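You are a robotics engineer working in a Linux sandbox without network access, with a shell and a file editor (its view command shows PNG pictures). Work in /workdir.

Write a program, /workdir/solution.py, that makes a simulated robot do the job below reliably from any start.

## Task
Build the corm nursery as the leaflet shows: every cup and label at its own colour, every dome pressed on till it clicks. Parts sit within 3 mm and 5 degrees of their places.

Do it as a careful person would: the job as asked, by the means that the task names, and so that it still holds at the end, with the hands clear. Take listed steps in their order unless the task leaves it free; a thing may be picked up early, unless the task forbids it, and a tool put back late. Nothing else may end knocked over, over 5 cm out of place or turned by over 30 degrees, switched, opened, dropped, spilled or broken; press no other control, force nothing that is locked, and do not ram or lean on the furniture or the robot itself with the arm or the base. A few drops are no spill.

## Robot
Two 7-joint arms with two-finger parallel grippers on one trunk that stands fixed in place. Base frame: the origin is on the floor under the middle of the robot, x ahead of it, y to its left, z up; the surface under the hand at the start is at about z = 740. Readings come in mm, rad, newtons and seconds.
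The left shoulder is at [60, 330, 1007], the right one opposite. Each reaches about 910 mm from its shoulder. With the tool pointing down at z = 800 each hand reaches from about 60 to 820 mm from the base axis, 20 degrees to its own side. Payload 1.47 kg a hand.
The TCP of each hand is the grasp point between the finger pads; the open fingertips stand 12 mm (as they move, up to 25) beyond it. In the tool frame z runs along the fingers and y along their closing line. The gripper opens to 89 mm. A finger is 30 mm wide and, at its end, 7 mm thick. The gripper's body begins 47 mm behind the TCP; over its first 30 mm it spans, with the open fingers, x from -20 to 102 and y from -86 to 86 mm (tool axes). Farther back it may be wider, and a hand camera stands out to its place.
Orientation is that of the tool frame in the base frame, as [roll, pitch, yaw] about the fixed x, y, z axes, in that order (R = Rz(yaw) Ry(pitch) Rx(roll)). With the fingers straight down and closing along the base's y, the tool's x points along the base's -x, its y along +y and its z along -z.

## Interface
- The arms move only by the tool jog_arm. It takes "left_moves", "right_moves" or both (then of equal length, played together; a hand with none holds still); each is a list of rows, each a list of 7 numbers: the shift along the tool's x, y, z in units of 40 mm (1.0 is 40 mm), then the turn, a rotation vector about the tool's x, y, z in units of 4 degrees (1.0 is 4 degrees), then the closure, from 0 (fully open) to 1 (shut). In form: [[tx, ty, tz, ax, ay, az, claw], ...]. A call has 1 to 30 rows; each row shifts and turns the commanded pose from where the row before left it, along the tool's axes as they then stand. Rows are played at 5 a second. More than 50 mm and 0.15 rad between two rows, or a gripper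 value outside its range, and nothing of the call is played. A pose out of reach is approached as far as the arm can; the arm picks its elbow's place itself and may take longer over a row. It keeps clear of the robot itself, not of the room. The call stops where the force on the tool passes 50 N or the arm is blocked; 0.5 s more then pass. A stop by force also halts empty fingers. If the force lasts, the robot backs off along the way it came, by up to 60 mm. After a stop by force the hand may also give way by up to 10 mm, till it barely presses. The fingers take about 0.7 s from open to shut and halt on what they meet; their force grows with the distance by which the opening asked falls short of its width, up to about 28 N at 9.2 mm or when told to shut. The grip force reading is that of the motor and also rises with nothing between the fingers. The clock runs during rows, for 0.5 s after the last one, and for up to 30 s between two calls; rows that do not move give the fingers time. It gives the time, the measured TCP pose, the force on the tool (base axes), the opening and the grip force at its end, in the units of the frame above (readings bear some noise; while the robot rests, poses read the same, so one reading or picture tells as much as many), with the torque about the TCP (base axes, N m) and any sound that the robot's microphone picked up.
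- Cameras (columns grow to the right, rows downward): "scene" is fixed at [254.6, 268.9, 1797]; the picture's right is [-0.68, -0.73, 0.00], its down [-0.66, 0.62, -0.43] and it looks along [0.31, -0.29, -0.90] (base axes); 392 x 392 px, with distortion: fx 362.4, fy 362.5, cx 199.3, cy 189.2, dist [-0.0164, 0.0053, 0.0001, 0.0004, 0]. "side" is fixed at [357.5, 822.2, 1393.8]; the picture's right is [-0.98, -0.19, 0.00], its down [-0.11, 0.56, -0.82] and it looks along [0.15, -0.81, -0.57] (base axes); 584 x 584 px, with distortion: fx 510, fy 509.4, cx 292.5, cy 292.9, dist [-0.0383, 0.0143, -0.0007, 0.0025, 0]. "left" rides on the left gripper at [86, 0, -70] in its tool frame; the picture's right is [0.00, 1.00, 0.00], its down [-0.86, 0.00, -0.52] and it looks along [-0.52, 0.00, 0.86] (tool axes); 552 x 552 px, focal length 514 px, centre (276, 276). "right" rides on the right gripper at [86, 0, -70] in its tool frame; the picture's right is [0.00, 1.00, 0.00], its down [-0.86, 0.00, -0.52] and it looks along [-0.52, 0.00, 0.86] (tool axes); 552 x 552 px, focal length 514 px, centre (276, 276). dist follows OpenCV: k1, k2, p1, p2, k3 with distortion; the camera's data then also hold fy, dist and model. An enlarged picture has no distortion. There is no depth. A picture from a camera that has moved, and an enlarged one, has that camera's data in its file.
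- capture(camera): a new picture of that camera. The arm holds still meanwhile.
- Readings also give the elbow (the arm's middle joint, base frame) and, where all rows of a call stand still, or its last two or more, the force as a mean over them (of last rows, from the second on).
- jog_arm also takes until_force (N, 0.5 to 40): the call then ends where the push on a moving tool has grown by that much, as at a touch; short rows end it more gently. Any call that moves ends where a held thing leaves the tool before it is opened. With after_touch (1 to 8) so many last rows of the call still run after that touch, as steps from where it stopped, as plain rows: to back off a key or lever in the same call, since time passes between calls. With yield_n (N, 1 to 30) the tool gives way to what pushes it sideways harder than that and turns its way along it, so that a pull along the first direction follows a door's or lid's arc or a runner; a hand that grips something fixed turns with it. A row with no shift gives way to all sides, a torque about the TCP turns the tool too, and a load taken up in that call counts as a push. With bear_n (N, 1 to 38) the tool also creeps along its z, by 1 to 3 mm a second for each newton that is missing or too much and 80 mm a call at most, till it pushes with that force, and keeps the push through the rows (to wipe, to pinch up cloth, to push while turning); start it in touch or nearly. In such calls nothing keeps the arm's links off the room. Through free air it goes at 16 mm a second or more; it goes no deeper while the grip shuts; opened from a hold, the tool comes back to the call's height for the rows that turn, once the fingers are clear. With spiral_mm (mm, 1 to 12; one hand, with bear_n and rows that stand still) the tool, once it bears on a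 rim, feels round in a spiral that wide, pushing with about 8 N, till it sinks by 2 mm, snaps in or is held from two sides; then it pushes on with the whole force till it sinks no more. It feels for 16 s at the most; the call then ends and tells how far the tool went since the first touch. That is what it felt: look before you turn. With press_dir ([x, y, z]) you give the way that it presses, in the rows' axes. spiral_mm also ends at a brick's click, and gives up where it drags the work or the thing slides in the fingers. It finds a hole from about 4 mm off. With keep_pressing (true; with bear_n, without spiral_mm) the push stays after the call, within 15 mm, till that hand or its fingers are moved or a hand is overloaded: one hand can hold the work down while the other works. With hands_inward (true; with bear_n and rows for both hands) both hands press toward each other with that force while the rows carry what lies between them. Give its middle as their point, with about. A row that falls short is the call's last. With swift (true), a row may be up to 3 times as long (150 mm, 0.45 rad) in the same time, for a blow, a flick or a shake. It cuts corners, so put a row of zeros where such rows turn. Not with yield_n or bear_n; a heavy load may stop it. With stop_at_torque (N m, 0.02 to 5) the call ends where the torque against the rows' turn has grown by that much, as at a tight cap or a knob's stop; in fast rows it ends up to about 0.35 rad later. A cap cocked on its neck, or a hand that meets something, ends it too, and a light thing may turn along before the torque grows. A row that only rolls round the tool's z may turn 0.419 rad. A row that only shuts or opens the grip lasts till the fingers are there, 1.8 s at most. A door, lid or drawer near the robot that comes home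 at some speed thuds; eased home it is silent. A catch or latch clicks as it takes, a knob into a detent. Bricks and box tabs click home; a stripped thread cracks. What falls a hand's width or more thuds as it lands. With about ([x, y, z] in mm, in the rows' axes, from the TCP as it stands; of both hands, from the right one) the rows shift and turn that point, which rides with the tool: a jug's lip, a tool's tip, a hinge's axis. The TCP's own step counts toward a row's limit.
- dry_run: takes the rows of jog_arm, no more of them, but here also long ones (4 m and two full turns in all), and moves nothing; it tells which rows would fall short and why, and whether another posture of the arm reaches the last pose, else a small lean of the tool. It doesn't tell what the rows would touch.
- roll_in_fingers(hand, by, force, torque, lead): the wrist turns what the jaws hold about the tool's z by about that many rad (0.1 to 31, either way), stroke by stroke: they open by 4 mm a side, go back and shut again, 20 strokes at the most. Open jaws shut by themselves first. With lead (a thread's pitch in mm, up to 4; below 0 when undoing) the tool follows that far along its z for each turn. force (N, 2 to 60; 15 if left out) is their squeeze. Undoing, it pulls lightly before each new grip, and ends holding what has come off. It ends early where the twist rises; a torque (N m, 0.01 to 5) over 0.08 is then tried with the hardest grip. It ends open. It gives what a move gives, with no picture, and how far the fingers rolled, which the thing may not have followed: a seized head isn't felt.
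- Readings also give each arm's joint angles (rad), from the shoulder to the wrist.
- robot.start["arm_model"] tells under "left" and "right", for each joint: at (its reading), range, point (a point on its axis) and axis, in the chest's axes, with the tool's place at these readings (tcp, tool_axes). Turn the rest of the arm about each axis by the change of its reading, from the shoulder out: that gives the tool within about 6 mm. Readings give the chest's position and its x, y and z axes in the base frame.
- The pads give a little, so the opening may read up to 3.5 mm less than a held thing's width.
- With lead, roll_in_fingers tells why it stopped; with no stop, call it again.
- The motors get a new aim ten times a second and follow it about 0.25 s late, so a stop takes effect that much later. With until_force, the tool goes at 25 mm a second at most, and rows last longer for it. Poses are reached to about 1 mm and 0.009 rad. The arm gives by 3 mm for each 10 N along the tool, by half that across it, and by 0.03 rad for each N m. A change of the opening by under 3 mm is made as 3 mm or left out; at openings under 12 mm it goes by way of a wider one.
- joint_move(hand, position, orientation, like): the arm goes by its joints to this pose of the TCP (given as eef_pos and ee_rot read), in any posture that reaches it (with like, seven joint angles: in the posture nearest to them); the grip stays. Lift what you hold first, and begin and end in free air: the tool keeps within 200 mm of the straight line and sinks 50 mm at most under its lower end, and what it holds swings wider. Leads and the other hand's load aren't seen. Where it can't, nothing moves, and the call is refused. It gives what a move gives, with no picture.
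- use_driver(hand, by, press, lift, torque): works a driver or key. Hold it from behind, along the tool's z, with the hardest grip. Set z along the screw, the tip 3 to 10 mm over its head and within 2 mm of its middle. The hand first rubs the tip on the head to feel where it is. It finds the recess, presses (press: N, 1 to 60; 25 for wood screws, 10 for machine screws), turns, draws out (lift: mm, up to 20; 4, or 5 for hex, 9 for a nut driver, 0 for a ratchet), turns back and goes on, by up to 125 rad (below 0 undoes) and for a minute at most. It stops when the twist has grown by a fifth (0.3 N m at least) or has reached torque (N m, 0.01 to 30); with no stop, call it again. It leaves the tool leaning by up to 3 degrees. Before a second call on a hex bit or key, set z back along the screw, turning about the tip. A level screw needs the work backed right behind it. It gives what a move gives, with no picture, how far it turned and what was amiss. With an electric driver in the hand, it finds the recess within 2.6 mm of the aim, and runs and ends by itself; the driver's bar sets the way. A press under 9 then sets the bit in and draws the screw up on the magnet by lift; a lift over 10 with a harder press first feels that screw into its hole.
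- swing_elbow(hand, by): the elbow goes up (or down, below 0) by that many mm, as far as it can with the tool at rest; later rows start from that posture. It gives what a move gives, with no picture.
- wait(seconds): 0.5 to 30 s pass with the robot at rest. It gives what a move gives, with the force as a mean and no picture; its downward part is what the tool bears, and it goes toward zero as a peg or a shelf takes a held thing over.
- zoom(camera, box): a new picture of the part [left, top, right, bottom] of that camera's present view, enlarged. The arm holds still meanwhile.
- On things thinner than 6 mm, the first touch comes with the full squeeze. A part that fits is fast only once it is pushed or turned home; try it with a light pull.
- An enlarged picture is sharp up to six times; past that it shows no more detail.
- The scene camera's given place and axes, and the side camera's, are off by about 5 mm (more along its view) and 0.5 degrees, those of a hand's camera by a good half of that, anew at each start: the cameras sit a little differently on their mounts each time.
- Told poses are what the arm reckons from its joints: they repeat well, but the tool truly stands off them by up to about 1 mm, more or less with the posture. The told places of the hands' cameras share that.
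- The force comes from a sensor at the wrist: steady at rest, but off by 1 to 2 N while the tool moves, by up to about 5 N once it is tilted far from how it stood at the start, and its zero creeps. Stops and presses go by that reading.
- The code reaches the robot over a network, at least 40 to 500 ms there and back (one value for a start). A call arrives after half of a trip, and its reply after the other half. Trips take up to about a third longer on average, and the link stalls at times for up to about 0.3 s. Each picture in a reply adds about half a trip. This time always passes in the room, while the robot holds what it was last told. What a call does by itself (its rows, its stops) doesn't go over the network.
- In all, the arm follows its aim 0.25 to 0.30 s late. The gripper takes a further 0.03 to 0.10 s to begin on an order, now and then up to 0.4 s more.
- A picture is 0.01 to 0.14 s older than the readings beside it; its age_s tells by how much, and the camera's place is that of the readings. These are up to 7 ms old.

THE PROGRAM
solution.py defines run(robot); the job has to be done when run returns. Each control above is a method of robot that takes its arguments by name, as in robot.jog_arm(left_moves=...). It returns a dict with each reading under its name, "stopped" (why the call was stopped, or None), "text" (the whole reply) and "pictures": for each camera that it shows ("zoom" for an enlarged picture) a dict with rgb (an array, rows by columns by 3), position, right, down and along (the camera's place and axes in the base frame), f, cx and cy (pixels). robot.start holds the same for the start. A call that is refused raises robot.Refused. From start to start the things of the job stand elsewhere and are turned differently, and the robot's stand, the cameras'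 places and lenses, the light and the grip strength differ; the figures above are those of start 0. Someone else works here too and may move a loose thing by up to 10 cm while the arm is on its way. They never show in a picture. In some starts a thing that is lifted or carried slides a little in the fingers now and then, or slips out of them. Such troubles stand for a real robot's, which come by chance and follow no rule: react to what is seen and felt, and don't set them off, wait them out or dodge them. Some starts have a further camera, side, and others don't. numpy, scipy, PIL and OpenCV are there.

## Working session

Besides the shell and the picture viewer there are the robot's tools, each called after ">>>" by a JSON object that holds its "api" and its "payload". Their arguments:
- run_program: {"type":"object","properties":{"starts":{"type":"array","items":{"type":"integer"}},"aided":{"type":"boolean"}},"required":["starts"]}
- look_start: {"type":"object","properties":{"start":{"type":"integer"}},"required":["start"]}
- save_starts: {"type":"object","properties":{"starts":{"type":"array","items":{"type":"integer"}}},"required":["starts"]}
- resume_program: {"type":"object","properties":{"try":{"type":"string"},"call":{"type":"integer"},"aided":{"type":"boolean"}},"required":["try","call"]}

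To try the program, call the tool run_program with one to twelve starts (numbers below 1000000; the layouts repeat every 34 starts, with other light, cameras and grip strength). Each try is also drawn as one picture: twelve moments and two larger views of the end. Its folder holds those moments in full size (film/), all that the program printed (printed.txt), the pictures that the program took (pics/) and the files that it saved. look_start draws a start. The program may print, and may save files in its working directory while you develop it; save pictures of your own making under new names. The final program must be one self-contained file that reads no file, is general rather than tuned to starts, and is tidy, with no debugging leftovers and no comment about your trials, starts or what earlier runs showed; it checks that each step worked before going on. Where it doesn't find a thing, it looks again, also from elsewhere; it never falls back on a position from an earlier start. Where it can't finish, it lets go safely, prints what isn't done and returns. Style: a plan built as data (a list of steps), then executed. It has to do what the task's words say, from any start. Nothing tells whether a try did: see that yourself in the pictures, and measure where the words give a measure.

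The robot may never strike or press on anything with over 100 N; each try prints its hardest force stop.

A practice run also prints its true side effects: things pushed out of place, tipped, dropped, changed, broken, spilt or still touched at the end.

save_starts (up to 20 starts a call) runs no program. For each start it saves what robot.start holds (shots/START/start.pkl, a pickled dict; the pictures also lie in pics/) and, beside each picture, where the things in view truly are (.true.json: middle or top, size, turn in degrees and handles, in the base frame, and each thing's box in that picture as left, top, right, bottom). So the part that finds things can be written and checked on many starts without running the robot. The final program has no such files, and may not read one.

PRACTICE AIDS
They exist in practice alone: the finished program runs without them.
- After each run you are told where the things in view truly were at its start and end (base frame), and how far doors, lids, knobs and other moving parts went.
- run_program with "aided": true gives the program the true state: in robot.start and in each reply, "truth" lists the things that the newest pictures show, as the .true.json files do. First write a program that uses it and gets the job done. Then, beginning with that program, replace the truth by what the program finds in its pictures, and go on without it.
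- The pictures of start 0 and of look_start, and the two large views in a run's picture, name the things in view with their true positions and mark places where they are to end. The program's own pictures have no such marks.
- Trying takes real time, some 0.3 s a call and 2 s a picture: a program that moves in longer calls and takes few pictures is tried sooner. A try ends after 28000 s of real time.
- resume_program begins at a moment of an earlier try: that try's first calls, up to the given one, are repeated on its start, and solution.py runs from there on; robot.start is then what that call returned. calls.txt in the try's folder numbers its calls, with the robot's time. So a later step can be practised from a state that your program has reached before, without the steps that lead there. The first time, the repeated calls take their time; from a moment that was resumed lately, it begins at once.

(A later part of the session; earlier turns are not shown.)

```bash
cd /workdir; sed -n 1,420p src/g_job.py
```

```text
# ---------------------------------------------------------------- the plan

DECK_FOOT = BASE_FLOOR + LEG_SHOULDER
CUP_FOOT = DECK_FOOT + DECK_PLATE - CUP_FLANGE
DOME_FOOT = CUP_FOOT + CUP_STEP


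@dataclass(frozen=True)
class Seating:
    """How a kind of part goes into its seat."""
    entry: float   # how far over the seat it first meets the nursery
    slack: float   # how much too high the hand may end, as the part may have slid in the fingers
    pushes: tuple  # in N, tried one after the other


SEATING = {"leg": Seating(14, 4.5, (10, 12, 15)), "deck": Seating(9, 2.5, (8, 12, 15)), "cup": Seating(27, 6, (5, 8)),
           "dome": Seating(8, 4.5, (5, 8)), CAPPED: Seating(27, 6, (5, 8)), "label": Seating(22, 9, (6, 10))}


@dataclass(frozen=True)
class Step:
    """One entry of the plan; a part's seat is given in the frame of the nursery's base."""
    name: str
    action: str
    kind: str = None
    seat: tuple = None
    colour: str = None


def build_plan():
    rings = [(f"{colour} cup {n}", colour, x, y) for colour, row in RINGS.items() for n, (x, y) in enumerate(row, 1)]
    return [
        Step("measure the cameras and find the parts", "prepare"),
        *[Step(f"leg {n} on its peg", "fit", "leg", (x, y, BASE_FLOOR)) for n, (x, y) in enumerate(PEGS, 1)],
        Step("deck on the legs", "fit", "deck", (0, 0, DECK_FOOT)),
        *[Step(f"{cup} in its ring", "fit", "cup", (x, y, CUP_FOOT), colour) for cup, colour, x, y in rings],
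        *[Step(f"dome on {cup}", "fit", "dome", (x, y, DOME_FOOT)) for cup, _, x, y in rings],
        *[Step(f"dome on {cup} pressed till it clicks", "press_home", None, (x, y, DOME_FOOT))
          for cup, _, x, y in rings],
        Step("no dome loose", "press_loose"),
        *[Step(f"{colour} label in its socket", "fit", "label", (x, y, DECK_FOOT + DECK_PLATE), colour)
          for colour, (x, y) in SOCKETS.items()],
        Step("look over the finished nursery", "sign_off"),
    ]


# ---------------------------------------------------------------- the table, and getting about over it

SURVEY_SPOTS = ((470, 330, 21), (720, 330, 30), (710, 50, 30), (470, 50, 21))
SURVEY_HEIGHT, FREE_AIR = 1250.0, 1020.0
CLOSE_UPS = ((-75, 12), (0, 36), (75, 12), (0, 0))


class Table:
    """Knows what stands where, and moves the arms between the things."""

    def __init__(self, robot, plan):
        self.plan, self.done, self.heard, self.clicked = plan, [], Counter(), set()
        self.arms = [Arm(robot, side, self.heard) for side in ("left", "right")]
        self.arms[0].mate, self.arms[1].mate = self.arms[::-1]
        self.views, self.backdrops, self.tints = [], None, {}
        self.base, self.stand, self.loose = None, None, []
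        self.doubted, self.last_mishap = None, Pose(np.zeros(3))
        self.clutter = Relief(np.full(MAP_SHAPE, TABLE))

    def seat(self, step):
        return self.base.carry(Thing(vec(*step.seat), kind=step.kind, colour=step.colour))

    def fitted(self, but=None):
        return [self.seat(step) for step in self.done if step.kind and step.seat != but]

    def things(self, but=None):
        return [thing for thing in (self.base, self.stand, *self.loose, *self.fitted()) if thing not in (None, but)]

    def neighbours(self, part):
        return [thing for thing in self.things(but=part) if apart(thing, part) < 130 or thing.kind == "deck"]

    def wanted(self):
        return Counter((step.kind, step.colour) for step in self.plan if step.kind and step not in self.done)

    def park(self, arm):
        if not arm.post and np.linalg.norm(arm.tool.place - arm.rest.place) > 20:
            self.travel(arm, arm.rest)

    def use(self, arm, helped=False):
        """Frees the arm and takes the other out of the way; if helped, the other may go on steadying the deck."""
        for helper in self.arms:
            if helper.post and (helper is arm or not helped):
                self.park(helper.mate)
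                helper.post, helper.claw = None, 1.0
                helper.ease_off()
                helper.move(helper.aim.moved(UP * 70))
        for other in self.arms:
            if other is not arm:
                self.park(other)

    def swing(self, arm, goal):
        """Lifts the hand into free air and brings it over the goal by the joints, which unwinds the arm."""
        level = max(FREE_AIR, arm.aim.place[2] + self.rise_needed(arm, [arm.aim], 40) + 70)
        over = arm.within_reach(goal.moved(UP * max(FREE_AIR - goal.place[2], 0)))
        for stop in (arm.aim.moved(UP * max(level - arm.aim.place[2], 0)), arm.rest):
            try:
                arm.move(stop)
            except Trouble:
                if self.rise_needed(arm, [arm.tool], 40) > -55:
                    raise
            if arm.take_posture(over) or arm.take_posture(arm.rest):
                return
        arm.stuck = False

    def rise_needed(self, arm, poses, margin):
        """How far the poses must rise for the hand and its load to pass over everything."""
        load = [arm.held.skin] if arm.held else []
        points = np.vstack([hand_points(arm.opening, FULL_OPENING * (1 - arm.claw)), *load])
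        points = np.vstack([pose.point(points) for pose in poses])
        return max(Relief.of_things(self.things()).overlap(points, margin), self.clutter.overlap(points, 0) - margin,
                   arm.mate.post.overlap(points, HAND_GAP) if arm.mate.post else -np.inf)

    def travel(self, arm, goal):
        """Goes up, across and down to the goal; the hand is held upright where it can't cross tilted."""
        if arm.wound_up or not arm.held and max(arm.aim.place[2], goal.place[2]) > FREE_AIR + 50:
            self.swing(arm, goal)
        start = arm.aim
        stops = [pose.moved(UP * (min(start.place[2], goal.place[2]) - pose.place[2])) for pose in (start, goal)]
        if not all(arm.reaches(pose.moved(UP * 60), 0.0) for pose in arm.path(*stops)):
            stops[1:1] = [arm.within_reach(Pose(pose.place, tool_axes(pose.yaw, 0)))
                          for pose in stops if pose.lean < 150]
        route = [pose for pair in zip(stops, stops[1:]) for pose in arm.path(*pair, step=12.0)]
        level = stops[0].place[2] + max(self.rise_needed(arm, [stops[0], *route], 22) + 18, 0)
        arm.move(*[pose.moved(UP * max(level - pose.place[2], 0)) for pose in (start, *stops[1:-1], goal)], goal)

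    def hover(self, arm, pose, least):
        """Travels to where the hand stands clear above the pose, and takes a picture there."""
        self.travel(arm, arm.within_reach(pose.moved(UP * max(least, self.rise_needed(arm, [pose], 22) + 14))))
        view = arm.look()
        sort_colours(view, self.tints[arm])
        return view

    def back_off(self, arm):
        lift = max(self.rise_needed(arm, [arm.tool], 10) + 14, 35)
        arm.move(arm.aim.moved(UP * (arm.tool.place[2] + lift - arm.aim.place[2])))

    def close_ups(self, point, distance, arm=None):
        """Pictures of the point from several sides."""
        arm = arm or self.arms[int(point[1] < 0)]
        self.use(arm)
        arm.claw, views = 0.0, []
        for side, tilt in CLOSE_UPS:
            poses = (aimed_at(point, distance, arm.bearing(point) + side * 0.97 ** abs(n), tilt + 3 * n)
                     for n in sorted(range(-10, 20), key=abs))
            views += [self.hover(arm, pose, 0) for pose in [pose for pose in poses if arm.strain(pose) < 3][:1]]
        if len(views) < 2:
            raise Trouble("the camera can't be brought over the place")
        return views

    def scan(self):
        """Takes pictures of the whole table from above."""
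        self.views = []
        for arm in self.arms:
            self.use(arm)
            arm.claw, views = 0.0, []
            for x, y, tilt in SURVEY_SPOTS:
                self.travel(arm, aimed_at(vec(x, arm.sign * y, SURVEY_HEIGHT), 0, 0, tilt))
                views.append(arm.look())
            self.tints[arm] = wood_tint(views)
            for view in views:
                sort_colours(view, self.tints[arm])
            self.views += views

    def measure_mounts(self):
        deck, count = find_deck(self.views, TABLE + DECK_PLATE), len(SURVEY_SPOTS)
        for arm, views in ((self.arms[1], self.views[count:]), (self.arms[0], self.views[:count])):
            arm.mount_error = measure_mount(self.close_ups(deck.place, 290, arm), deck)
            for view in views:
                view.set_mount(arm.mount_error)

    def find_nursery(self):
        """Finds the base, by the deck once that is on."""
        if self.wanted()["deck", None]:
            base = confirm(self.views, find_green_plate(self.views, "base"), 5, 3)
            turned = self.base and abs(wrap(base.yaw - self.base.yaw)) > 90
            return replace(base, axes=turn(UP, 180 * bool(turned)) @ base.axes)
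        on_deck = [self.base.relate(part) for part in self.fitted() if part.kind in ("cup", "label")]
        decks = [confirm(self.views, replace(guess.moved(UP * DECK_FOOT), kind="deck"), 8, 3,
                         others=[guess.carry(part) for part in on_deck])
                 for guess in (self.base, find_deck(self.views, TABLE + DECK_FOOT + DECK_PLATE))]
        return replace(max(decks, key=lambda deck: deck.match).moved(-UP * DECK_FOOT), kind="base")

    def take_stock(self):
        """Finds the nursery and all that stands upright on the table in the pictures of the last scan."""
        views, wanted, base = self.views, self.wanted(), self.find_nursery()
        stand = confirm(views, find_green_plate(views, "stand"), 2, 4)
        if min(base.match, stand.match) < 0.25:
            raise Trouble("the nursery's base or the labels' stand wasn't found")
        self.base, self.stand, self.loose = base, stand, []
        if wanted["deck", None]:
            deck = confirm(views, find_deck(views, TABLE + BASE_FLOOR), 6, 3)
            self.loose = [deck] if deck.match > 0.7 else []
        if not (self.clicked and any(kind == "cup" for kind, _ in wanted)):
            self.loose += find_round_parts(views, wanted, self.things())
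        self.loose += find_labels(views, self.stand, [colour for colour in SOCKETS if wanted["label", colour]])
        if self.doubted:
            self.loose = [part for part in self.loose
                          if part.sort != self.doubted.sort or apart(part, self.doubted) > 6]
        self.backdrops = self.backdrops or [find_backdrop(view, self.things()) for view in views]
        self.clutter = Relief.of_clutter(find_clutter(views, self.things()))

    def hints(self, views, backdrops, kind, colour):
        """Where the patch of a part that isn't accounted for may be, likeliest first."""
        things = self.things()
        if kind == "deck":
            decks = [find_deck(views, TABLE + height).moved(UP * height) for height in (4, 16, 28, 40)]
            return sorted(decks, key=lambda deck: -deck.match)[:1]
        evidence = [patch_evidence(view, things, kind, colour) * (1 - mask)[..., None]
                    for view, mask in zip(views, backdrops)]
        relief = Relief.of_things(things)
        floor, ceiling = np.minimum(relief.widened(0), TABLE + DECK_FOOT + DECK_PLATE), relief.widened(30) + 60
        hints = [Thing(place, kind=kind, colour=colour, match=mark)
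                 for mark, place in find_patches(views, evidence, kind, floor, ceiling)]
        return sorted(hints, key=lambda hint: -hint.match * (1 + (apart(hint, self.last_mishap) < 160)))

    def missing(self):
        """The sorts of the parts that are wanted but haven't been found."""
        return list(self.wanted() - Counter(sort for part in self.loose for sort in part.made_of))

    def search(self, kind, colour):
        """Looks closely, from several sides, wherever a missing part may lie, and then at its open seats."""
        forms = [kind, CAPPED] if kind == "cup" and self.clicked else [kind]
        seats = [self.seat(step).moved(UP * PATCH[kind][0]) for step in self.plan
                 if (step.kind, step.colour) == (kind, colour) and step not in self.done]
        for hint in self.hints(self.views, self.backdrops, kind, colour)[:4] + seats[:2]:
            views = self.close_ups(hint.place, 320 if kind == "deck" else 230)
            nearer = [near for near in self.hints(views, [1 - view.free for view in views], kind, colour)
                      if apart(near, hint) < 40]
            part = max((find_pose(views, replace((nearer or [hint])[0], kind=form), self.neighbours(hint))
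                        for form in forms), key=lambda fit: fit.match)
            known = any(old.kind in forms and coincide(old, part) for old in self.things())
            if part.match > 0.48 and not known and (kind, part.colour) in self.missing():
                self.loose.append(part)
                self.clutter = Relief.of_clutter(find_clutter(self.views, self.things()))
                return
        raise Trouble(f"a {kind} wasn't found")

    def seated(self, views, step):
        """The step's part as it best fits the pictures of its seat."""
        seat = self.seat(step)
        others = [thing for thing in (self.base, *self.fitted(but=step.seat)) if apart(thing, seat) < 160]
        return settle(views, sweep(views, seat, (2, 2, 0, 0, 0, 0), others), (2, 2, 2, 3, 3, 0), others)

    def holds(self, views, step):
        """Whether the pictures show the step's part in its seat."""
        fit = self.seated(views, step)
        alike = step.kind != "dome" or max(likeness(view, fit) for view in views) > 0.3
        return alike and fit.match > 0.4 and np.linalg.norm(fit.place - self.seat(step).place) < 3.0 and fit.lean < 4.0

    def measure_nursery(self, views, others=()):
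        """Finds the nursery again, close to where it was."""
        fitted = self.fitted()
        deck = next((part for part in fitted if part.kind == "deck"), None)
        guess = deck or replace(self.base, kind="frame" if len(fitted) == len(PEGS) else "base")
        hiding = [replace(part, kind="dull dome") if part.kind == "dome" else part
                  for part in fitted if part is not deck and guess.kind != "frame"]
        fit = locate(views, guess, 6, 2 if deck or len(views) > 1 else 0, [*others, *hiding])
        if fit.match < 0.42:
            raise Trouble("the nursery isn't where it was")
        base = fit.carry(guess.relate(self.base))
        self.base = replace(base, place=vec(*base.place[:2], TABLE), axes=turn(UP, base.yaw))

    def adopt(self, views):
        """Ticks off the cups, domes and labels that are missed on the table, but have come to rest in their seats."""
        for step in (step for step in self.plan if step.kind in ("cup", "dome", "label")):
            if step not in self.done and (step.kind, step.colour) in self.missing():
                seat, forms = self.seat(step), (CAPPED, "cup") if step.kind == "cup" else (step.kind,)
                if (any(self.holds(views, replace(step, kind=form)) for form in forms)
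                        and step.colour in (None, colour_of(views, seat, self.neighbours(seat)))):
                    self.done.append(step)

    def inspect(self):
        """Squares the list of the steps done with what sits in the seats, and gives those that have come undone."""
        has_deck = not self.wanted()["deck", None]
        steps = [step for step in self.done if step.kind and (step.kind == "leg") != has_deck]
        if not steps:
            return []
        views = self.close_ups(self.base.place + UP * DECK_FOOT, 330)
        self.measure_nursery(views)
        for step in sorted(steps, key=self.plan.index, reverse=True):
            covered = step.kind == "cup" and any(top.kind == "dome" and top.seat[:2] == step.seat[:2]
                                                 for top in self.done)
            if not (covered or self.holds(views, step)
                    or self.holds(self.close_ups(self.seat(step).place + UP * 30, 220), step)):
                self.done.remove(step)
        if has_deck:
            self.adopt(views)
        return [step for step in steps if step not in self.done]

    def find_all(self):
        """Accounts for every part, in the pictures of the last scan or in closer ones."""
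        self.take_stock()
        self.inspect()
        while self.missing():
            self.search(*self.missing()[0])


# ---------------------------------------------------------------- handling the parts

TRIES, DETOURS, DETOUR_COST, DRAG_LENGTH = 8, 2, 45.0, 48.0
STEADYING_PUSH, CLICKING_PUSHES = 4.0, (8, 14, 18, 22, 27, 32)  # N


@dataclass
class Way:
    """Which arm takes which part, and the tool's pose in the frame of the part and of its seat."""
    cost: float
    arm: Arm
    part: Thing
    hold: Hold
    pick: Pose
    put: Pose = None


class Builder(Table):
    """Does the steps of the plan."""

    def ways(self, part, hold, tilts):
        relief = Relief.of_things(self.things(but=part))
        for arm, tilt in product(self.arms, tilts):
            if arm.mate.post and arm.sign * (arm.mate.tool.place[1] - part.place[1]) > 0:
                continue
            cost, pick = best_grip(arm, part, hold, tilt, hold.gap, relief, self.clutter)
            if pick:
                cost += 3 * len(arm.shortfalls) + 15 * bool(arm.post) - arm.sign * part.place[1] / 1000
                yield tilt, Way(cost, arm, part, hold, pick)

    def candidates(self, step):
        """The loose parts that suit the step; of those that have strayed, the nearest comes before all others."""
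        parts = [part for part in self.loose if part.sort == (step.kind, step.colour)]
        strays = [part for part in parts if part.stray]
        return [min(strays, key=lambda part: apart(part, self.seat(step)))] if strays else parts

    def best_slot(self, arm, label, hold, tilt):
        """The cost, the grip and the place in the stand's frame of the best free slot for the label."""
        relief, labels = Relief.of_things(self.things(but=label)), [part for part in self.loose if part.kind == "label"]
        slots = [Thing(vec(*slot), kind="label", colour=label.colour) for slot in STAND_SLOTS]
        return min(((*best_grip(arm, self.stand.carry(slot), hold, tilt, hold.release, relief, self.clutter), slot)
                    for slot in slots if all(apart(self.stand.carry(slot), other) > 10 for other in labels)),
                   key=lambda option: option[0], default=(np.inf, None, None))

    def righting_cost(self, way, tilt):
        """How hard it will be to stand up a part that is held at this tilt."""
        if way.part.kind == "label":
            return min(self.best_slot(way.arm, way.part, way.hold, tilt)[0], 30)
        most = TIPPING_LEAN[way.part.kind]
        tool = Pose(np.zeros(3), tool_axes(0, tilt - np.clip(tilt, -most, most)))
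        foot = tool.carry(way.part.carry(way.pick).relate(way.part)).lowest
        grounded = tool.point(hand_points(way.hold.width))[:, 2].min() < foot + 1.0
        return 30.0 if grounded or tool.lean < 112 else (tilt / 60) ** 2

    def choose_way(self, step):
        """The best way of a part to its seat or, failing that, to a better place on the table."""
        parts, seat, hold = self.candidates(step), self.seat(step), FITTING_HOLDS[step.kind]
        relief = Relief.of_things(self.things(but=parts[0] if len(parts) == 1 else None))
        puts = {(arm, tilt): best_grip(arm, seat, hold, tilt, hold.release, relief, self.clutter)
                for arm in self.arms for tilt in FITTING_TILTS}
        ways = [replace(way, cost=way.cost + puts[way.arm, tilt][0] + tilt / 12, put=puts[way.arm, tilt][1])
                for part in parts if part.lean < 45 or part.kind == "label"
                for tilt, way in self.ways(part, hold, FITTING_TILTS)]
        if min((way.cost for way in ways), default=np.inf) > DETOUR_COST:
            ways += [replace(way, cost=way.cost + DETOUR_COST + extra + self.righting_cost(way, tilt))
                     for part in parts for other, tilts, extra in shifting_holds(part)
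                     for tilt, way in self.ways(part, other, tilts)]
        return min((way for way in ways if way.cost < np.inf), key=lambda way: way.cost, default=None)

    def look_closely(self, view, part):
        fit = locate([view], part, 8, 4 * (part.kind in ("deck", "label") or part.lean > 45), self.neighbours(part))
        if fit.match < (0.7 if part.kind == "deck" else 0.4) or not (part.stray or likeness(view, fit) > 0.3):
            raise Trouble(f"the {part.kind} isn't where it was")
        return fit

    def pick(self, way):
        arm, hold, kind = way.arm, way.hold, way.part.kind
        self.use(arm, helped=True)
        arm.claw, self.doubted = 0.0, way.part
        part = self.look_closely(self.hover(arm, way.part.carry(way.pick), 45), way.part)
        pose = part.carry(way.pick)
        arm.claw = 1 - (hold.width + hold.gap) / FULL_OPENING
        height = arm.aim.place[2] - pose.place[2]
        arm.move(pose.moved(UP * height))
        grazing = Relief.of_things(self.things(but=way.part)).overlap(pose.point(hand_points(hold.width)), 0) > -2.0
        touched = arm.lower(height - 8 * grazing, 5.0, 5.0) or grazing and arm.lower(14, 1.5, 3.0)
        if touched and arm.tool.place[2] - pose.place[2] > 3.0:
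            raise Trouble(f"the hand met something on its way to the {kind}")
        arm.set_opening(0)
        if not arm.grips(hold.width):
            raise Trouble(f"the fingers didn't close on the {kind}")
        self.loose.remove(way.part)
        held = arm.tool.relate(part)
        arm.held = held.moved((0, -held.point((hold.centre, 0, hold.low))[1], 0))
        arm.hold, arm.origin, self.doubted = hold, part, None

    def measure_load(self, view, arm, jolted=False):
        """Finds how the part sits in the fingers; it may have slid. A label seen edge on shows only its height well."""
        if not arm.grips(arm.hold.width):
            raise Trouble(f"the {arm.held.kind} slipped out of the fingers")
        load, frame, pivot = arm.load, arm.tool.axes, arm.tool.point((0, 0, tip_depth(arm.hold.width) - 7))
        if load.kind == "label" and arm.hold.width < 6 and not jolted:
            load = rough = sweep([view], load.moved(-3 * UP), (0, 0, 5, 0, 0, 0), step=0.7)
        else:
            rough = sweep([view], load, (9, 0, 9, 0, 12, 0), frame=frame, pivot=pivot)
        play = (2, 0.5, 2, 0.7, 1.5, 1.0 * (load.kind == "deck"))
        kept, slid = (settle([view], guess, play, frame=frame, pivot=pivot) for guess in (load, rough))
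        arm.held = arm.tool.relate(slid if slid.match > kept.match + 0.12 else kept)

    def measure_seat(self, view, step, load):
        """The step's seat as it shows in a picture taken over it."""
        if step.kind != "deck":
            self.measure_nursery([view], [load])
        seat = self.seat(step)
        if step.kind == "leg":
```

```bash
cd /workdir; sed -n 421,802p src/g_job.py
```

```text
            peg = locate([view], replace(seat, kind="peg"), 3, 0, [load])
            return seat.moved((peg.place - seat.place) * (peg.match > 0.4))
        if step.kind == "dome":
            cup = Thing(seat.place - UP * CUP_STEP, kind="cup")
            deck = next(part for part in self.fitted() if part.kind == "deck")
            return seat.moved(settle([view], cup, (1, 1, 0, 0, 0, 0), [load, deck]).place - cup.place)
        return seat

    def insert(self, arm, seat):
        """Brings the held part down into the seat; tells whether it got as deep as it should."""
        spin = arm.load.yaw - seat.yaw
        spin = spin if arm.hold.sides is ALL_ROUND else 180 * round(spin / 180)
        goal = replace(seat, axes=turn(UP, spin) @ seat.axes).carry(arm.held.inverse())
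        seating, height = SEATING[seat.kind], arm.aim.place[2] - goal.place[2]
        arm.move(goal.moved(UP * height))
        if arm.lower(height - seating.entry - 6, 5.0, 5.0):
            return False
        arm.move(goal.moved(UP * (seating.entry + 6) + (goal.place - arm.tool.place) * (0.6, 0.6, 0)))
        if not arm.lower(seating.entry + 13, 2.0, 4.0):
            return False
        for push in seating.pushes:
            if not arm.grips(arm.hold.width):
                return False
            arm.press(push, 10)
            short = arm.tool.place[2] - goal.place[2]
            if short < 2.0:
                break
        if self.clicked:
            arm.lean(1.5)
        return short < seating.slack

    def let_go(self, arm):
        """Opens the fingers and lifts the hand off the part, which is given back as it then stands."""
        part, arm.held = arm.load, None
        arm.set_opening(arm.hold.width + arm.hold.release)
        return part

    def put(self, arm, pose, measure_seat):
        """Carries the held part to the pose and brings it home in the seat that measure_seat finds there."""
        kind = arm.held.kind
        for attempt in range(3):
            view = self.hover(arm, pose.drawn_back(22 * (kind != "deck")), SEATING[kind].entry + 12)
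            self.measure_load(view, arm, jolted=attempt > 0)
            if self.insert(arm, measure_seat(view)):
                return self.let_go(arm)
            self.back_off(arm)
        raise Trouble(f"the {kind} doesn't go home")

    def resting_attitudes(self, arm):
        """Attitudes of the tool, each with its cost, that stand its load up or leave it as it lay."""
        options = [(arm.origin.axes @ arm.held.axes.T, 20)]
        if arm.held.kind in TIPPING_LEAN:
            most = TIPPING_LEAN[arm.held.kind]
            leans = (0, most / 2, most) if abs(arm.held_tilt) > 30 else (0,)
            options = options * bool(arm.origin.lean > 45) + [
                (tool_axes(0, arm.held_tilt - np.sign(arm.held_tilt) * lean), 6 * lean / most) for lean in leans]
        return options

    def next_grip(self, arm):
        """The arm and the tilt with which the held part is best stood up, should it be left lying."""
        if arm.held.kind != "label":
            return arm, 55
        costs = {(taker, tilt): self.best_slot(taker, arm.held, RIGHTING_HOLDS["label"][1], tilt)[0] + 60 / abs(tilt)
                 for taker, tilt in product(self.arms, (-60, -50, -40, -30, -20, 60, 70))}
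        return min(costs, key=costs.get)

    def free_places(self, arm, near):
        """Poses of the tool that leave its load on a bare part of the table, best first."""
        relief, found, (taker, tilt) = Relief.of_things(self.things()), [], self.next_grip(arm)
        points = hand_points(arm.hold.width, arm.hold.width + arm.hold.release)
        spots = [vec(x, y, TABLE) for x in range(320, 801, 20) for y in range(-480, 481, 20)]
        spots = sorted([vec(*near.place[:2], TABLE), *spots], key=lambda spot: np.linalg.norm(spot - near.place))
        for (axes, extra), spin in product(self.resting_attitudes(arm), range(0, 360, 20)):
            pose = Pose(np.zeros(3), turn(UP, spin + arm.tool.yaw - heading(axes[:, 0])) @ axes)
            load, margin = pose.carry(arm.held), 8 if arm.held.kind == "deck" else 26
            foot = vec(*load.place[:2], max(min(load.lowest, pose.point(points)[:, 2].min() - 1.2), load.lowest - 4.0))
            pose, cloud = pose.moved(-foot), load.skin - foot + UP
            bare = (spot for spot in spots
                    if max(ground.overlap(cloud + spot, margin) for ground in (relief, self.clutter)) < 0)
            for spot in islice((spot for spot in bare if arm.reaches(pose.moved(spot))), 12):
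                cost = pose_cost(arm, pose.moved(spot), points, relief, self.clutter)
                cost += np.linalg.norm(spot - near.place) / 80
                if load.lean > 45:
                    regrip = Pose(vec(*(spot + pose.place)[:2], TABLE + 34),
                                  tool_axes(heading(np.sign(tilt) * load.axes[:, 2]), tilt - 90 * np.sign(tilt)))
                    cost += min(pose_cost(taker, regrip, points, relief, self.clutter), 60)
                found.append((cost + extra + abs(wrap(spin)) / 120, pose.moved(spot)))
        return [pose for cost, pose in sorted(found, key=lambda pair: pair[0]) if cost < np.inf]

    def return_label(self, arm):
        """Puts the held label into a free slot of the stand, if the hand gets to one."""
        _, grip, slot = self.best_slot(arm, arm.held, arm.hold, arm.held_tilt)
        if grip is None:
            return None

        def measure_slot(view):
            labels = [part for part in self.loose if part.kind == "label"]
            self.stand = locate([view], self.stand, 5, 3, [arm.load, *labels])
            return self.stand.carry(slot)
        self.put(arm, self.stand.carry(slot).carry(grip), measure_slot)
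        return self.stand.carry(slot)

    def stand_on_table(self, arm, near):
        """Leaves the held part on a bare place, upright if the arm can turn it so."""
        places = self.free_places(arm, near)
        while places:
            meant = places[0].carry(arm.held)
            self.measure_load(self.hover(arm, places[0], 25), arm)
            pose = meant.moved(UP * (arm.load.place[2] - meant.place[2])).carry(arm.held.inverse())
            if arm.reaches(pose):
                arm.move(pose)
            if arm.lower(arm.load.lowest - TABLE + 8, 3.0, 3.0) and arm.load.lowest < TABLE + 8:
                part = self.let_go(arm)
                upright = replace(part, place=vec(*part.place[:2], TABLE), axes=turn(UP, part.yaw), stray=False)
                return upright if part.lean < 45 else part
            self.back_off(arm)
            places = [other for other in places if apart(other, places[0]) > 70]
        raise Trouble(f"there is no room to set the {arm.held.kind} down")

    def set_down(self, arm, near):
        """Stands the held part on the table, or a label in the stand."""
        part = arm.held.kind == "label" and self.return_label(arm) or self.stand_on_table(arm, near)
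        self.loose.append(part)
        self.back_off(arm)
        if part.stray:
            raise Trouble(f"the {part.kind} had to be laid down another way round")

    def drag(self, part):
        """Rolls a lying part into the open under the tips of the shut fingers."""
        relief, skin, options = Relief.of_things(self.things(but=part)), part.skin, []
        top = skin[skin[:, 2] > skin[:, 2].max() - 1.5].mean(0)
        for yaw in heading(part.axes[:, 2]) + np.arange(0, 360, 30):
            way = turn(UP, yaw)[:, 0]
            crowding = sum(max(ground.overlap(skin + length * way, margin), 0) for ground in (relief, self.clutter)
                           for length in (15, 25, 35) for margin in (0, 6, 12))
            for arm, side, tilt in product(self.arms, (yaw, yaw + 180), (0, 15, 30)):
                axes = tool_axes(side, tilt)
                pose = Pose(top - 12 * way - tip_depth(0) * axes[:, 2] + UP * 15 * np.sin(np.radians(tilt)), axes)
                cost = sum(pose_cost(arm, end, hand_points(0), relief, self.clutter)
                           for end in (pose.moved(UP * 2), pose.moved(UP * 2 + DRAG_LENGTH * way)))
                options.append((cost + crowding + tilt + 60 * abs(way @ part.axes[:, 2]), arm, pose, way))
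        cost, arm, pose, way = min(options, key=lambda option: option[0])
        if cost < np.inf:
            self.use(arm)
            arm.claw = 1.0
            self.travel(arm, pose.moved(UP * 20))
            if arm.lower(28, 2.0, 2.5):
                arm.press(4, 20, DRAG_LENGTH * way)
            self.back_off(arm)

    def steps_like(self, step):
        """The step, and those still open that do the same at other seats."""
        return [step] + [other for other in self.plan if (other.action, other.kind) == (step.action, step.kind)
                         and other is not step and other not in self.done]

    def best_post(self, helper, step):
        """Where the helper can hold the deck and leaves the other hand most room for this step and its like."""
        deck = next(part for part in self.fitted() if part.kind == "deck")
        relief, seats, options = Relief.of_things(self.things()), [], []
        holds = {tilt: FITTING_HOLDS[step.kind] if step.kind else PRESSING_HOLDS[tilt] for tilt in (0, 14, 26)}
        fingers, fist = hand_points(holds[0].width, holds[0].width + holds[0].release), hand_points(0)
        for seat in map(self.seat, self.steps_like(step)):
            poses = [seat.carry(hold.pose(side, tilt)) for tilt, hold in holds.items() for side in hold.sides]
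            grips = [(pose_cost(helper.mate, pose, fingers, relief, self.clutter) + (180 - pose.lean) / 12,
                      pose.point(fingers)) for pose in poses]
            seats.append(sorted(grips, key=lambda grip: grip[0])[:60:1 + len(grips) // 50])
        for pose in steadying_poses(deck):
            own_side = -helper.sign * pose.axes[1, 2]
            cost = pose_cost(helper, pose.moved(UP * 3), fist, relief, self.clutter) - 2 * own_side
            if own_side > 0.15 and cost < 12:
                post = Relief.of_shut_hand(pose)
                costs = [min(own + crowding(points, post) for own, points in grips) for grips in seats]
                options.append((cost + costs[0] / 4 + min(max(costs), 30), pose))
        cost, pose = min(options, key=lambda option: option[0], default=(np.inf, None))
        return pose if cost < np.inf else None

    def steady(self, helper, step):
        """Holds the deck down with the helper's fingertips, if there is room; the other hand holds it till then."""
        pose = self.best_post(helper, step)
        if pose is None:
            return
        self.use(helper, helped=True)
        helper.claw = 1.0
        self.travel(helper, pose.moved(UP * 30))
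        if helper.lower(25, 2.5, 3.0):
            raise Trouble("the hand met something on its way to the deck")
        helper.press(STEADYING_PUSH, 10, keep_pressing=True)
        if abs(helper.tool.place[2] - pose.place[2]) > 4.0:
            raise Trouble("the hand didn't come to rest on the deck")
        helper.post = Relief.of_shut_hand(helper.tool)

    def pressing_pose(self, arm, step):
        """The cost and the tool's pose, in the seat's frame, of the best way to have the fingertips over a knob."""
        relief, seat, options = Relief.of_things(self.things()), self.seat(step), []
        for tilt, hold in PRESSING_HOLDS.items():
            cost, pose = best_grip(arm, seat, hold, tilt, 0, relief, self.clutter)
            options.append((cost + tilt / 3, pose))
        return min(options, key=lambda option: option[0])

    def choose_presser(self, step):
        """The arm that presses a dome, and its pose; the other one is brought to steady the deck."""
        def effort(arm):
            return not arm.mate.post, sum(min(self.pressing_pose(arm, other)[0], 50) for other in self.steps_like(step))

        for arm in sorted(self.arms, key=effort):
            if not arm.mate.post:
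                self.steady(arm.mate, step)
            if pose := self.pressing_pose(arm, step)[1]:
                return arm, pose
        raise Trouble("no hand gets to the dome's knob")

    def reopen(self, action, seat=None):
        """Takes the steps with this action, at one seat or at all, off the list of those done."""
        self.done = [step for step in self.done if step.action != action or seat not in (None, step.seat)]

    def tick_off(self, step, clicked):
        """Notes that the step's part is in its seat, and what that means for the dome's click there."""
        top = (*step.seat[:2], DOME_FOOT)
        if step.kind == "dome":
            self.reopen("press_home", top)
            (self.clicked.add if clicked else self.clicked.discard)(top)
        if step.kind == CAPPED:
            self.clicked.add(top)
            self.done += [other for other in self.plan if other.seat in (step.seat, top) and other not in self.done]
        else:
            self.done.append(step)

    def empty_hands(self):
        """Sets down whatever is still held and lifts the hands clear."""
        for arm in (arm for arm in self.arms if not arm.post):
            if arm.held and arm.grips(arm.hold.width):
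                self.set_down(arm, arm.origin)
            elif arm.claw > 0:
                arm.held = None
                arm.set_opening(max(arm.opening, 0) + 8)
                self.swing(arm, arm.rest)
            arm.claw = 0.0

    # ---- the actions of the plan

    def prepare(self, step):
        for arm in self.arms:
            self.swing(arm, arm.rest)
        self.scan()
        self.measure_mounts()
        self.find_all()

    def open_way(self, step):
        """A way of a part straight to its seat; if there is none, the part is first stood up or moved."""
        for _ in range(DETOURS + 1):
            way, part = self.choose_way(step), self.candidates(step)[0]
            if not (way and way.put) and any(arm.post for arm in self.arms):
                self.use(None)
                way = self.choose_way(step)
            if way is None:
                if part.lean > 45:
                    self.drag(part)
                break
            if way.put:
                return way
            self.pick(way)
            self.set_down(way.arm, way.part if way.part.stray else self.seat(step))
        raise Trouble(f"no hand gets both to a {step.kind} and to its seat")

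    def fit(self, step):
        """Takes a part to its seat and checks that it shows there."""
        if step.kind == "cup" and any(part.sort == (CAPPED, step.colour) for part in self.loose):
            step = replace(step, kind=CAPPED)
        way = self.open_way(step)
        if self.clicked and not way.arm.mate.post:
            self.steady(way.arm.mate, step)
            way = self.open_way(step)
        arm = way.arm
        if step.kind == "deck":
            self.measure_nursery(self.close_ups(self.base.place + UP * DECK_FOOT, 300, arm))
        self.pick(way)
        clicks = self.heard["snap"]
        part = self.put(arm, self.seat(step).carry(way.put), lambda view: self.measure_seat(view, step, arm.load))
        if step.kind == "deck" and abs(wrap(part.yaw - self.base.yaw)) > 90:
            self.base = replace(self.base, axes=turn(UP, 180) @ self.base.axes)
        self.tick_off(step, self.heard["snap"] > clicks)
        self.back_off(arm)
        arm.claw = 0.0
        height = self.seat(step).carry(way.put).place[2]
        view = self.hover(arm, replace(arm.tool, place=vec(*arm.tool.place[:2], height)), 45)
        if not self.holds([view], step):
            raise Trouble(f"the {step.kind} doesn't show in its seat")

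    def press_home(self, step):
        """Presses a dome's knob with the shut fingertips, harder and harder till it clicks."""
        arm, pose = self.choose_presser(step)
        self.use(arm, helped=True)
        arm.claw = 1.0
        view = self.hover(arm, self.seat(step).carry(pose).drawn_back(5 + 1.2 * (180 - pose.lean)), 40)
        self.measure_nursery([view])
        if not self.holds([view], replace(step, kind="dome")):
            raise Trouble("the dome doesn't show on its cup")
        pose, clicks = self.seat(step).carry(pose), self.heard["snap"]
        arm.move(pose.moved(UP * (arm.aim.place[2] - pose.place[2])), pose.moved(UP * 4))
        touched = arm.lower(PRESSING_GAP + 12, 1.0, 3.0) and arm.tool.place[2] < pose.place[2] + 1.0
        for push in CLICKING_PUSHES if touched else ():
            arm.lean(push)
            if self.heard["snap"] > clicks:
                self.clicked.add(step.seat)
                break
        arm.ease_off()
        self.back_off(arm)
        if not touched or step.seat not in self.clicked:
            self.reopen("fit", step.seat)
            raise Trouble("the dome didn't click")

    def press_loose(self, step):
        """Presses the domes again, the highest first, as long as one that was heard to pop hasn't clicked anew."""
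        presses = [other for other in self.plan if other.action == "press_home"]

        def all_fast():
            return self.heard["snap"] - self.heard["pop"] >= len(presses)

        if all_fast():
            return
        views = self.close_ups(self.base.place + UP * DECK_FOOT, 330)
        for press in sorted(presses, key=lambda press: -self.seated(views, replace(press, kind="dome")).place[2]):
            if not all_fast():
                self.press_home(press)

    def sign_off(self, step):
        undone = self.inspect()
        if undone:
            raise Trouble("not in place: " + ", ".join(step.name for step in undone))
        self.use(None)

    def execute(self, refusal):
        """Works through the plan; after any trouble it takes stock anew and goes on from the first open step."""
        troubles, lost = Counter(), False
        while step := next((step for step in self.plan if step not in self.done), None):
            pops = self.heard["pop"]
            try:
                if lost:
                    self.empty_hands()
                    if step.action != "prepare":
                        self.scan()
                        self.find_all()
                    lost = False
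                else:
                    getattr(self, step.action)(step)
                    self.done += [step] * (step not in self.done)
                if self.heard["pop"] > pops:
                    raise Trouble("a dome was heard to come loose")
            except (Trouble, refusal) as trouble:
                print(f"{step.name}: {trouble}")
                arm = max(self.arms, key=lambda arm: (not arm.post, apart(arm.tool, arm.rest)))
                arm.snags.append(arm.tool)
                self.last_mishap = arm.tool
                self.reopen("press_loose")
                troubles[step], lost = troubles[step] + 1, True
                if troubles[step] >= TRIES:
                    self.done = [other for other in self.done if other is not step]
                    return

    def release(self, arm):
        """Lowers a part that couldn't be set down in a better place till it rests on something, and lets go."""
        if arm.held:
            arm.lower(arm.load.lowest - TABLE + 8, 3.0, 3.0)
            self.let_go(arm)
            self.back_off(arm)

    def stand_down(self, refusal):
        """Leaves the hands empty and clear, as far as that can be done."""
        for action, *arguments in ((self.empty_hands,), *[(self.release, arm) for arm in self.arms], (self.use, None)):
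            try:
                action(*arguments)
            except (Trouble, refusal) as trouble:
                print(f"while clearing the hands: {trouble}")


def run(robot):
    plan = build_plan()
    builder = Builder(robot, plan)
    builder.execute(robot.Refused)
    builder.stand_down(robot.Refused)
    open_steps = [step.name for step in plan if step not in builder.done]
    print("Not done: " + "; ".join(open_steps) if open_steps else "The nursery is built.")
```

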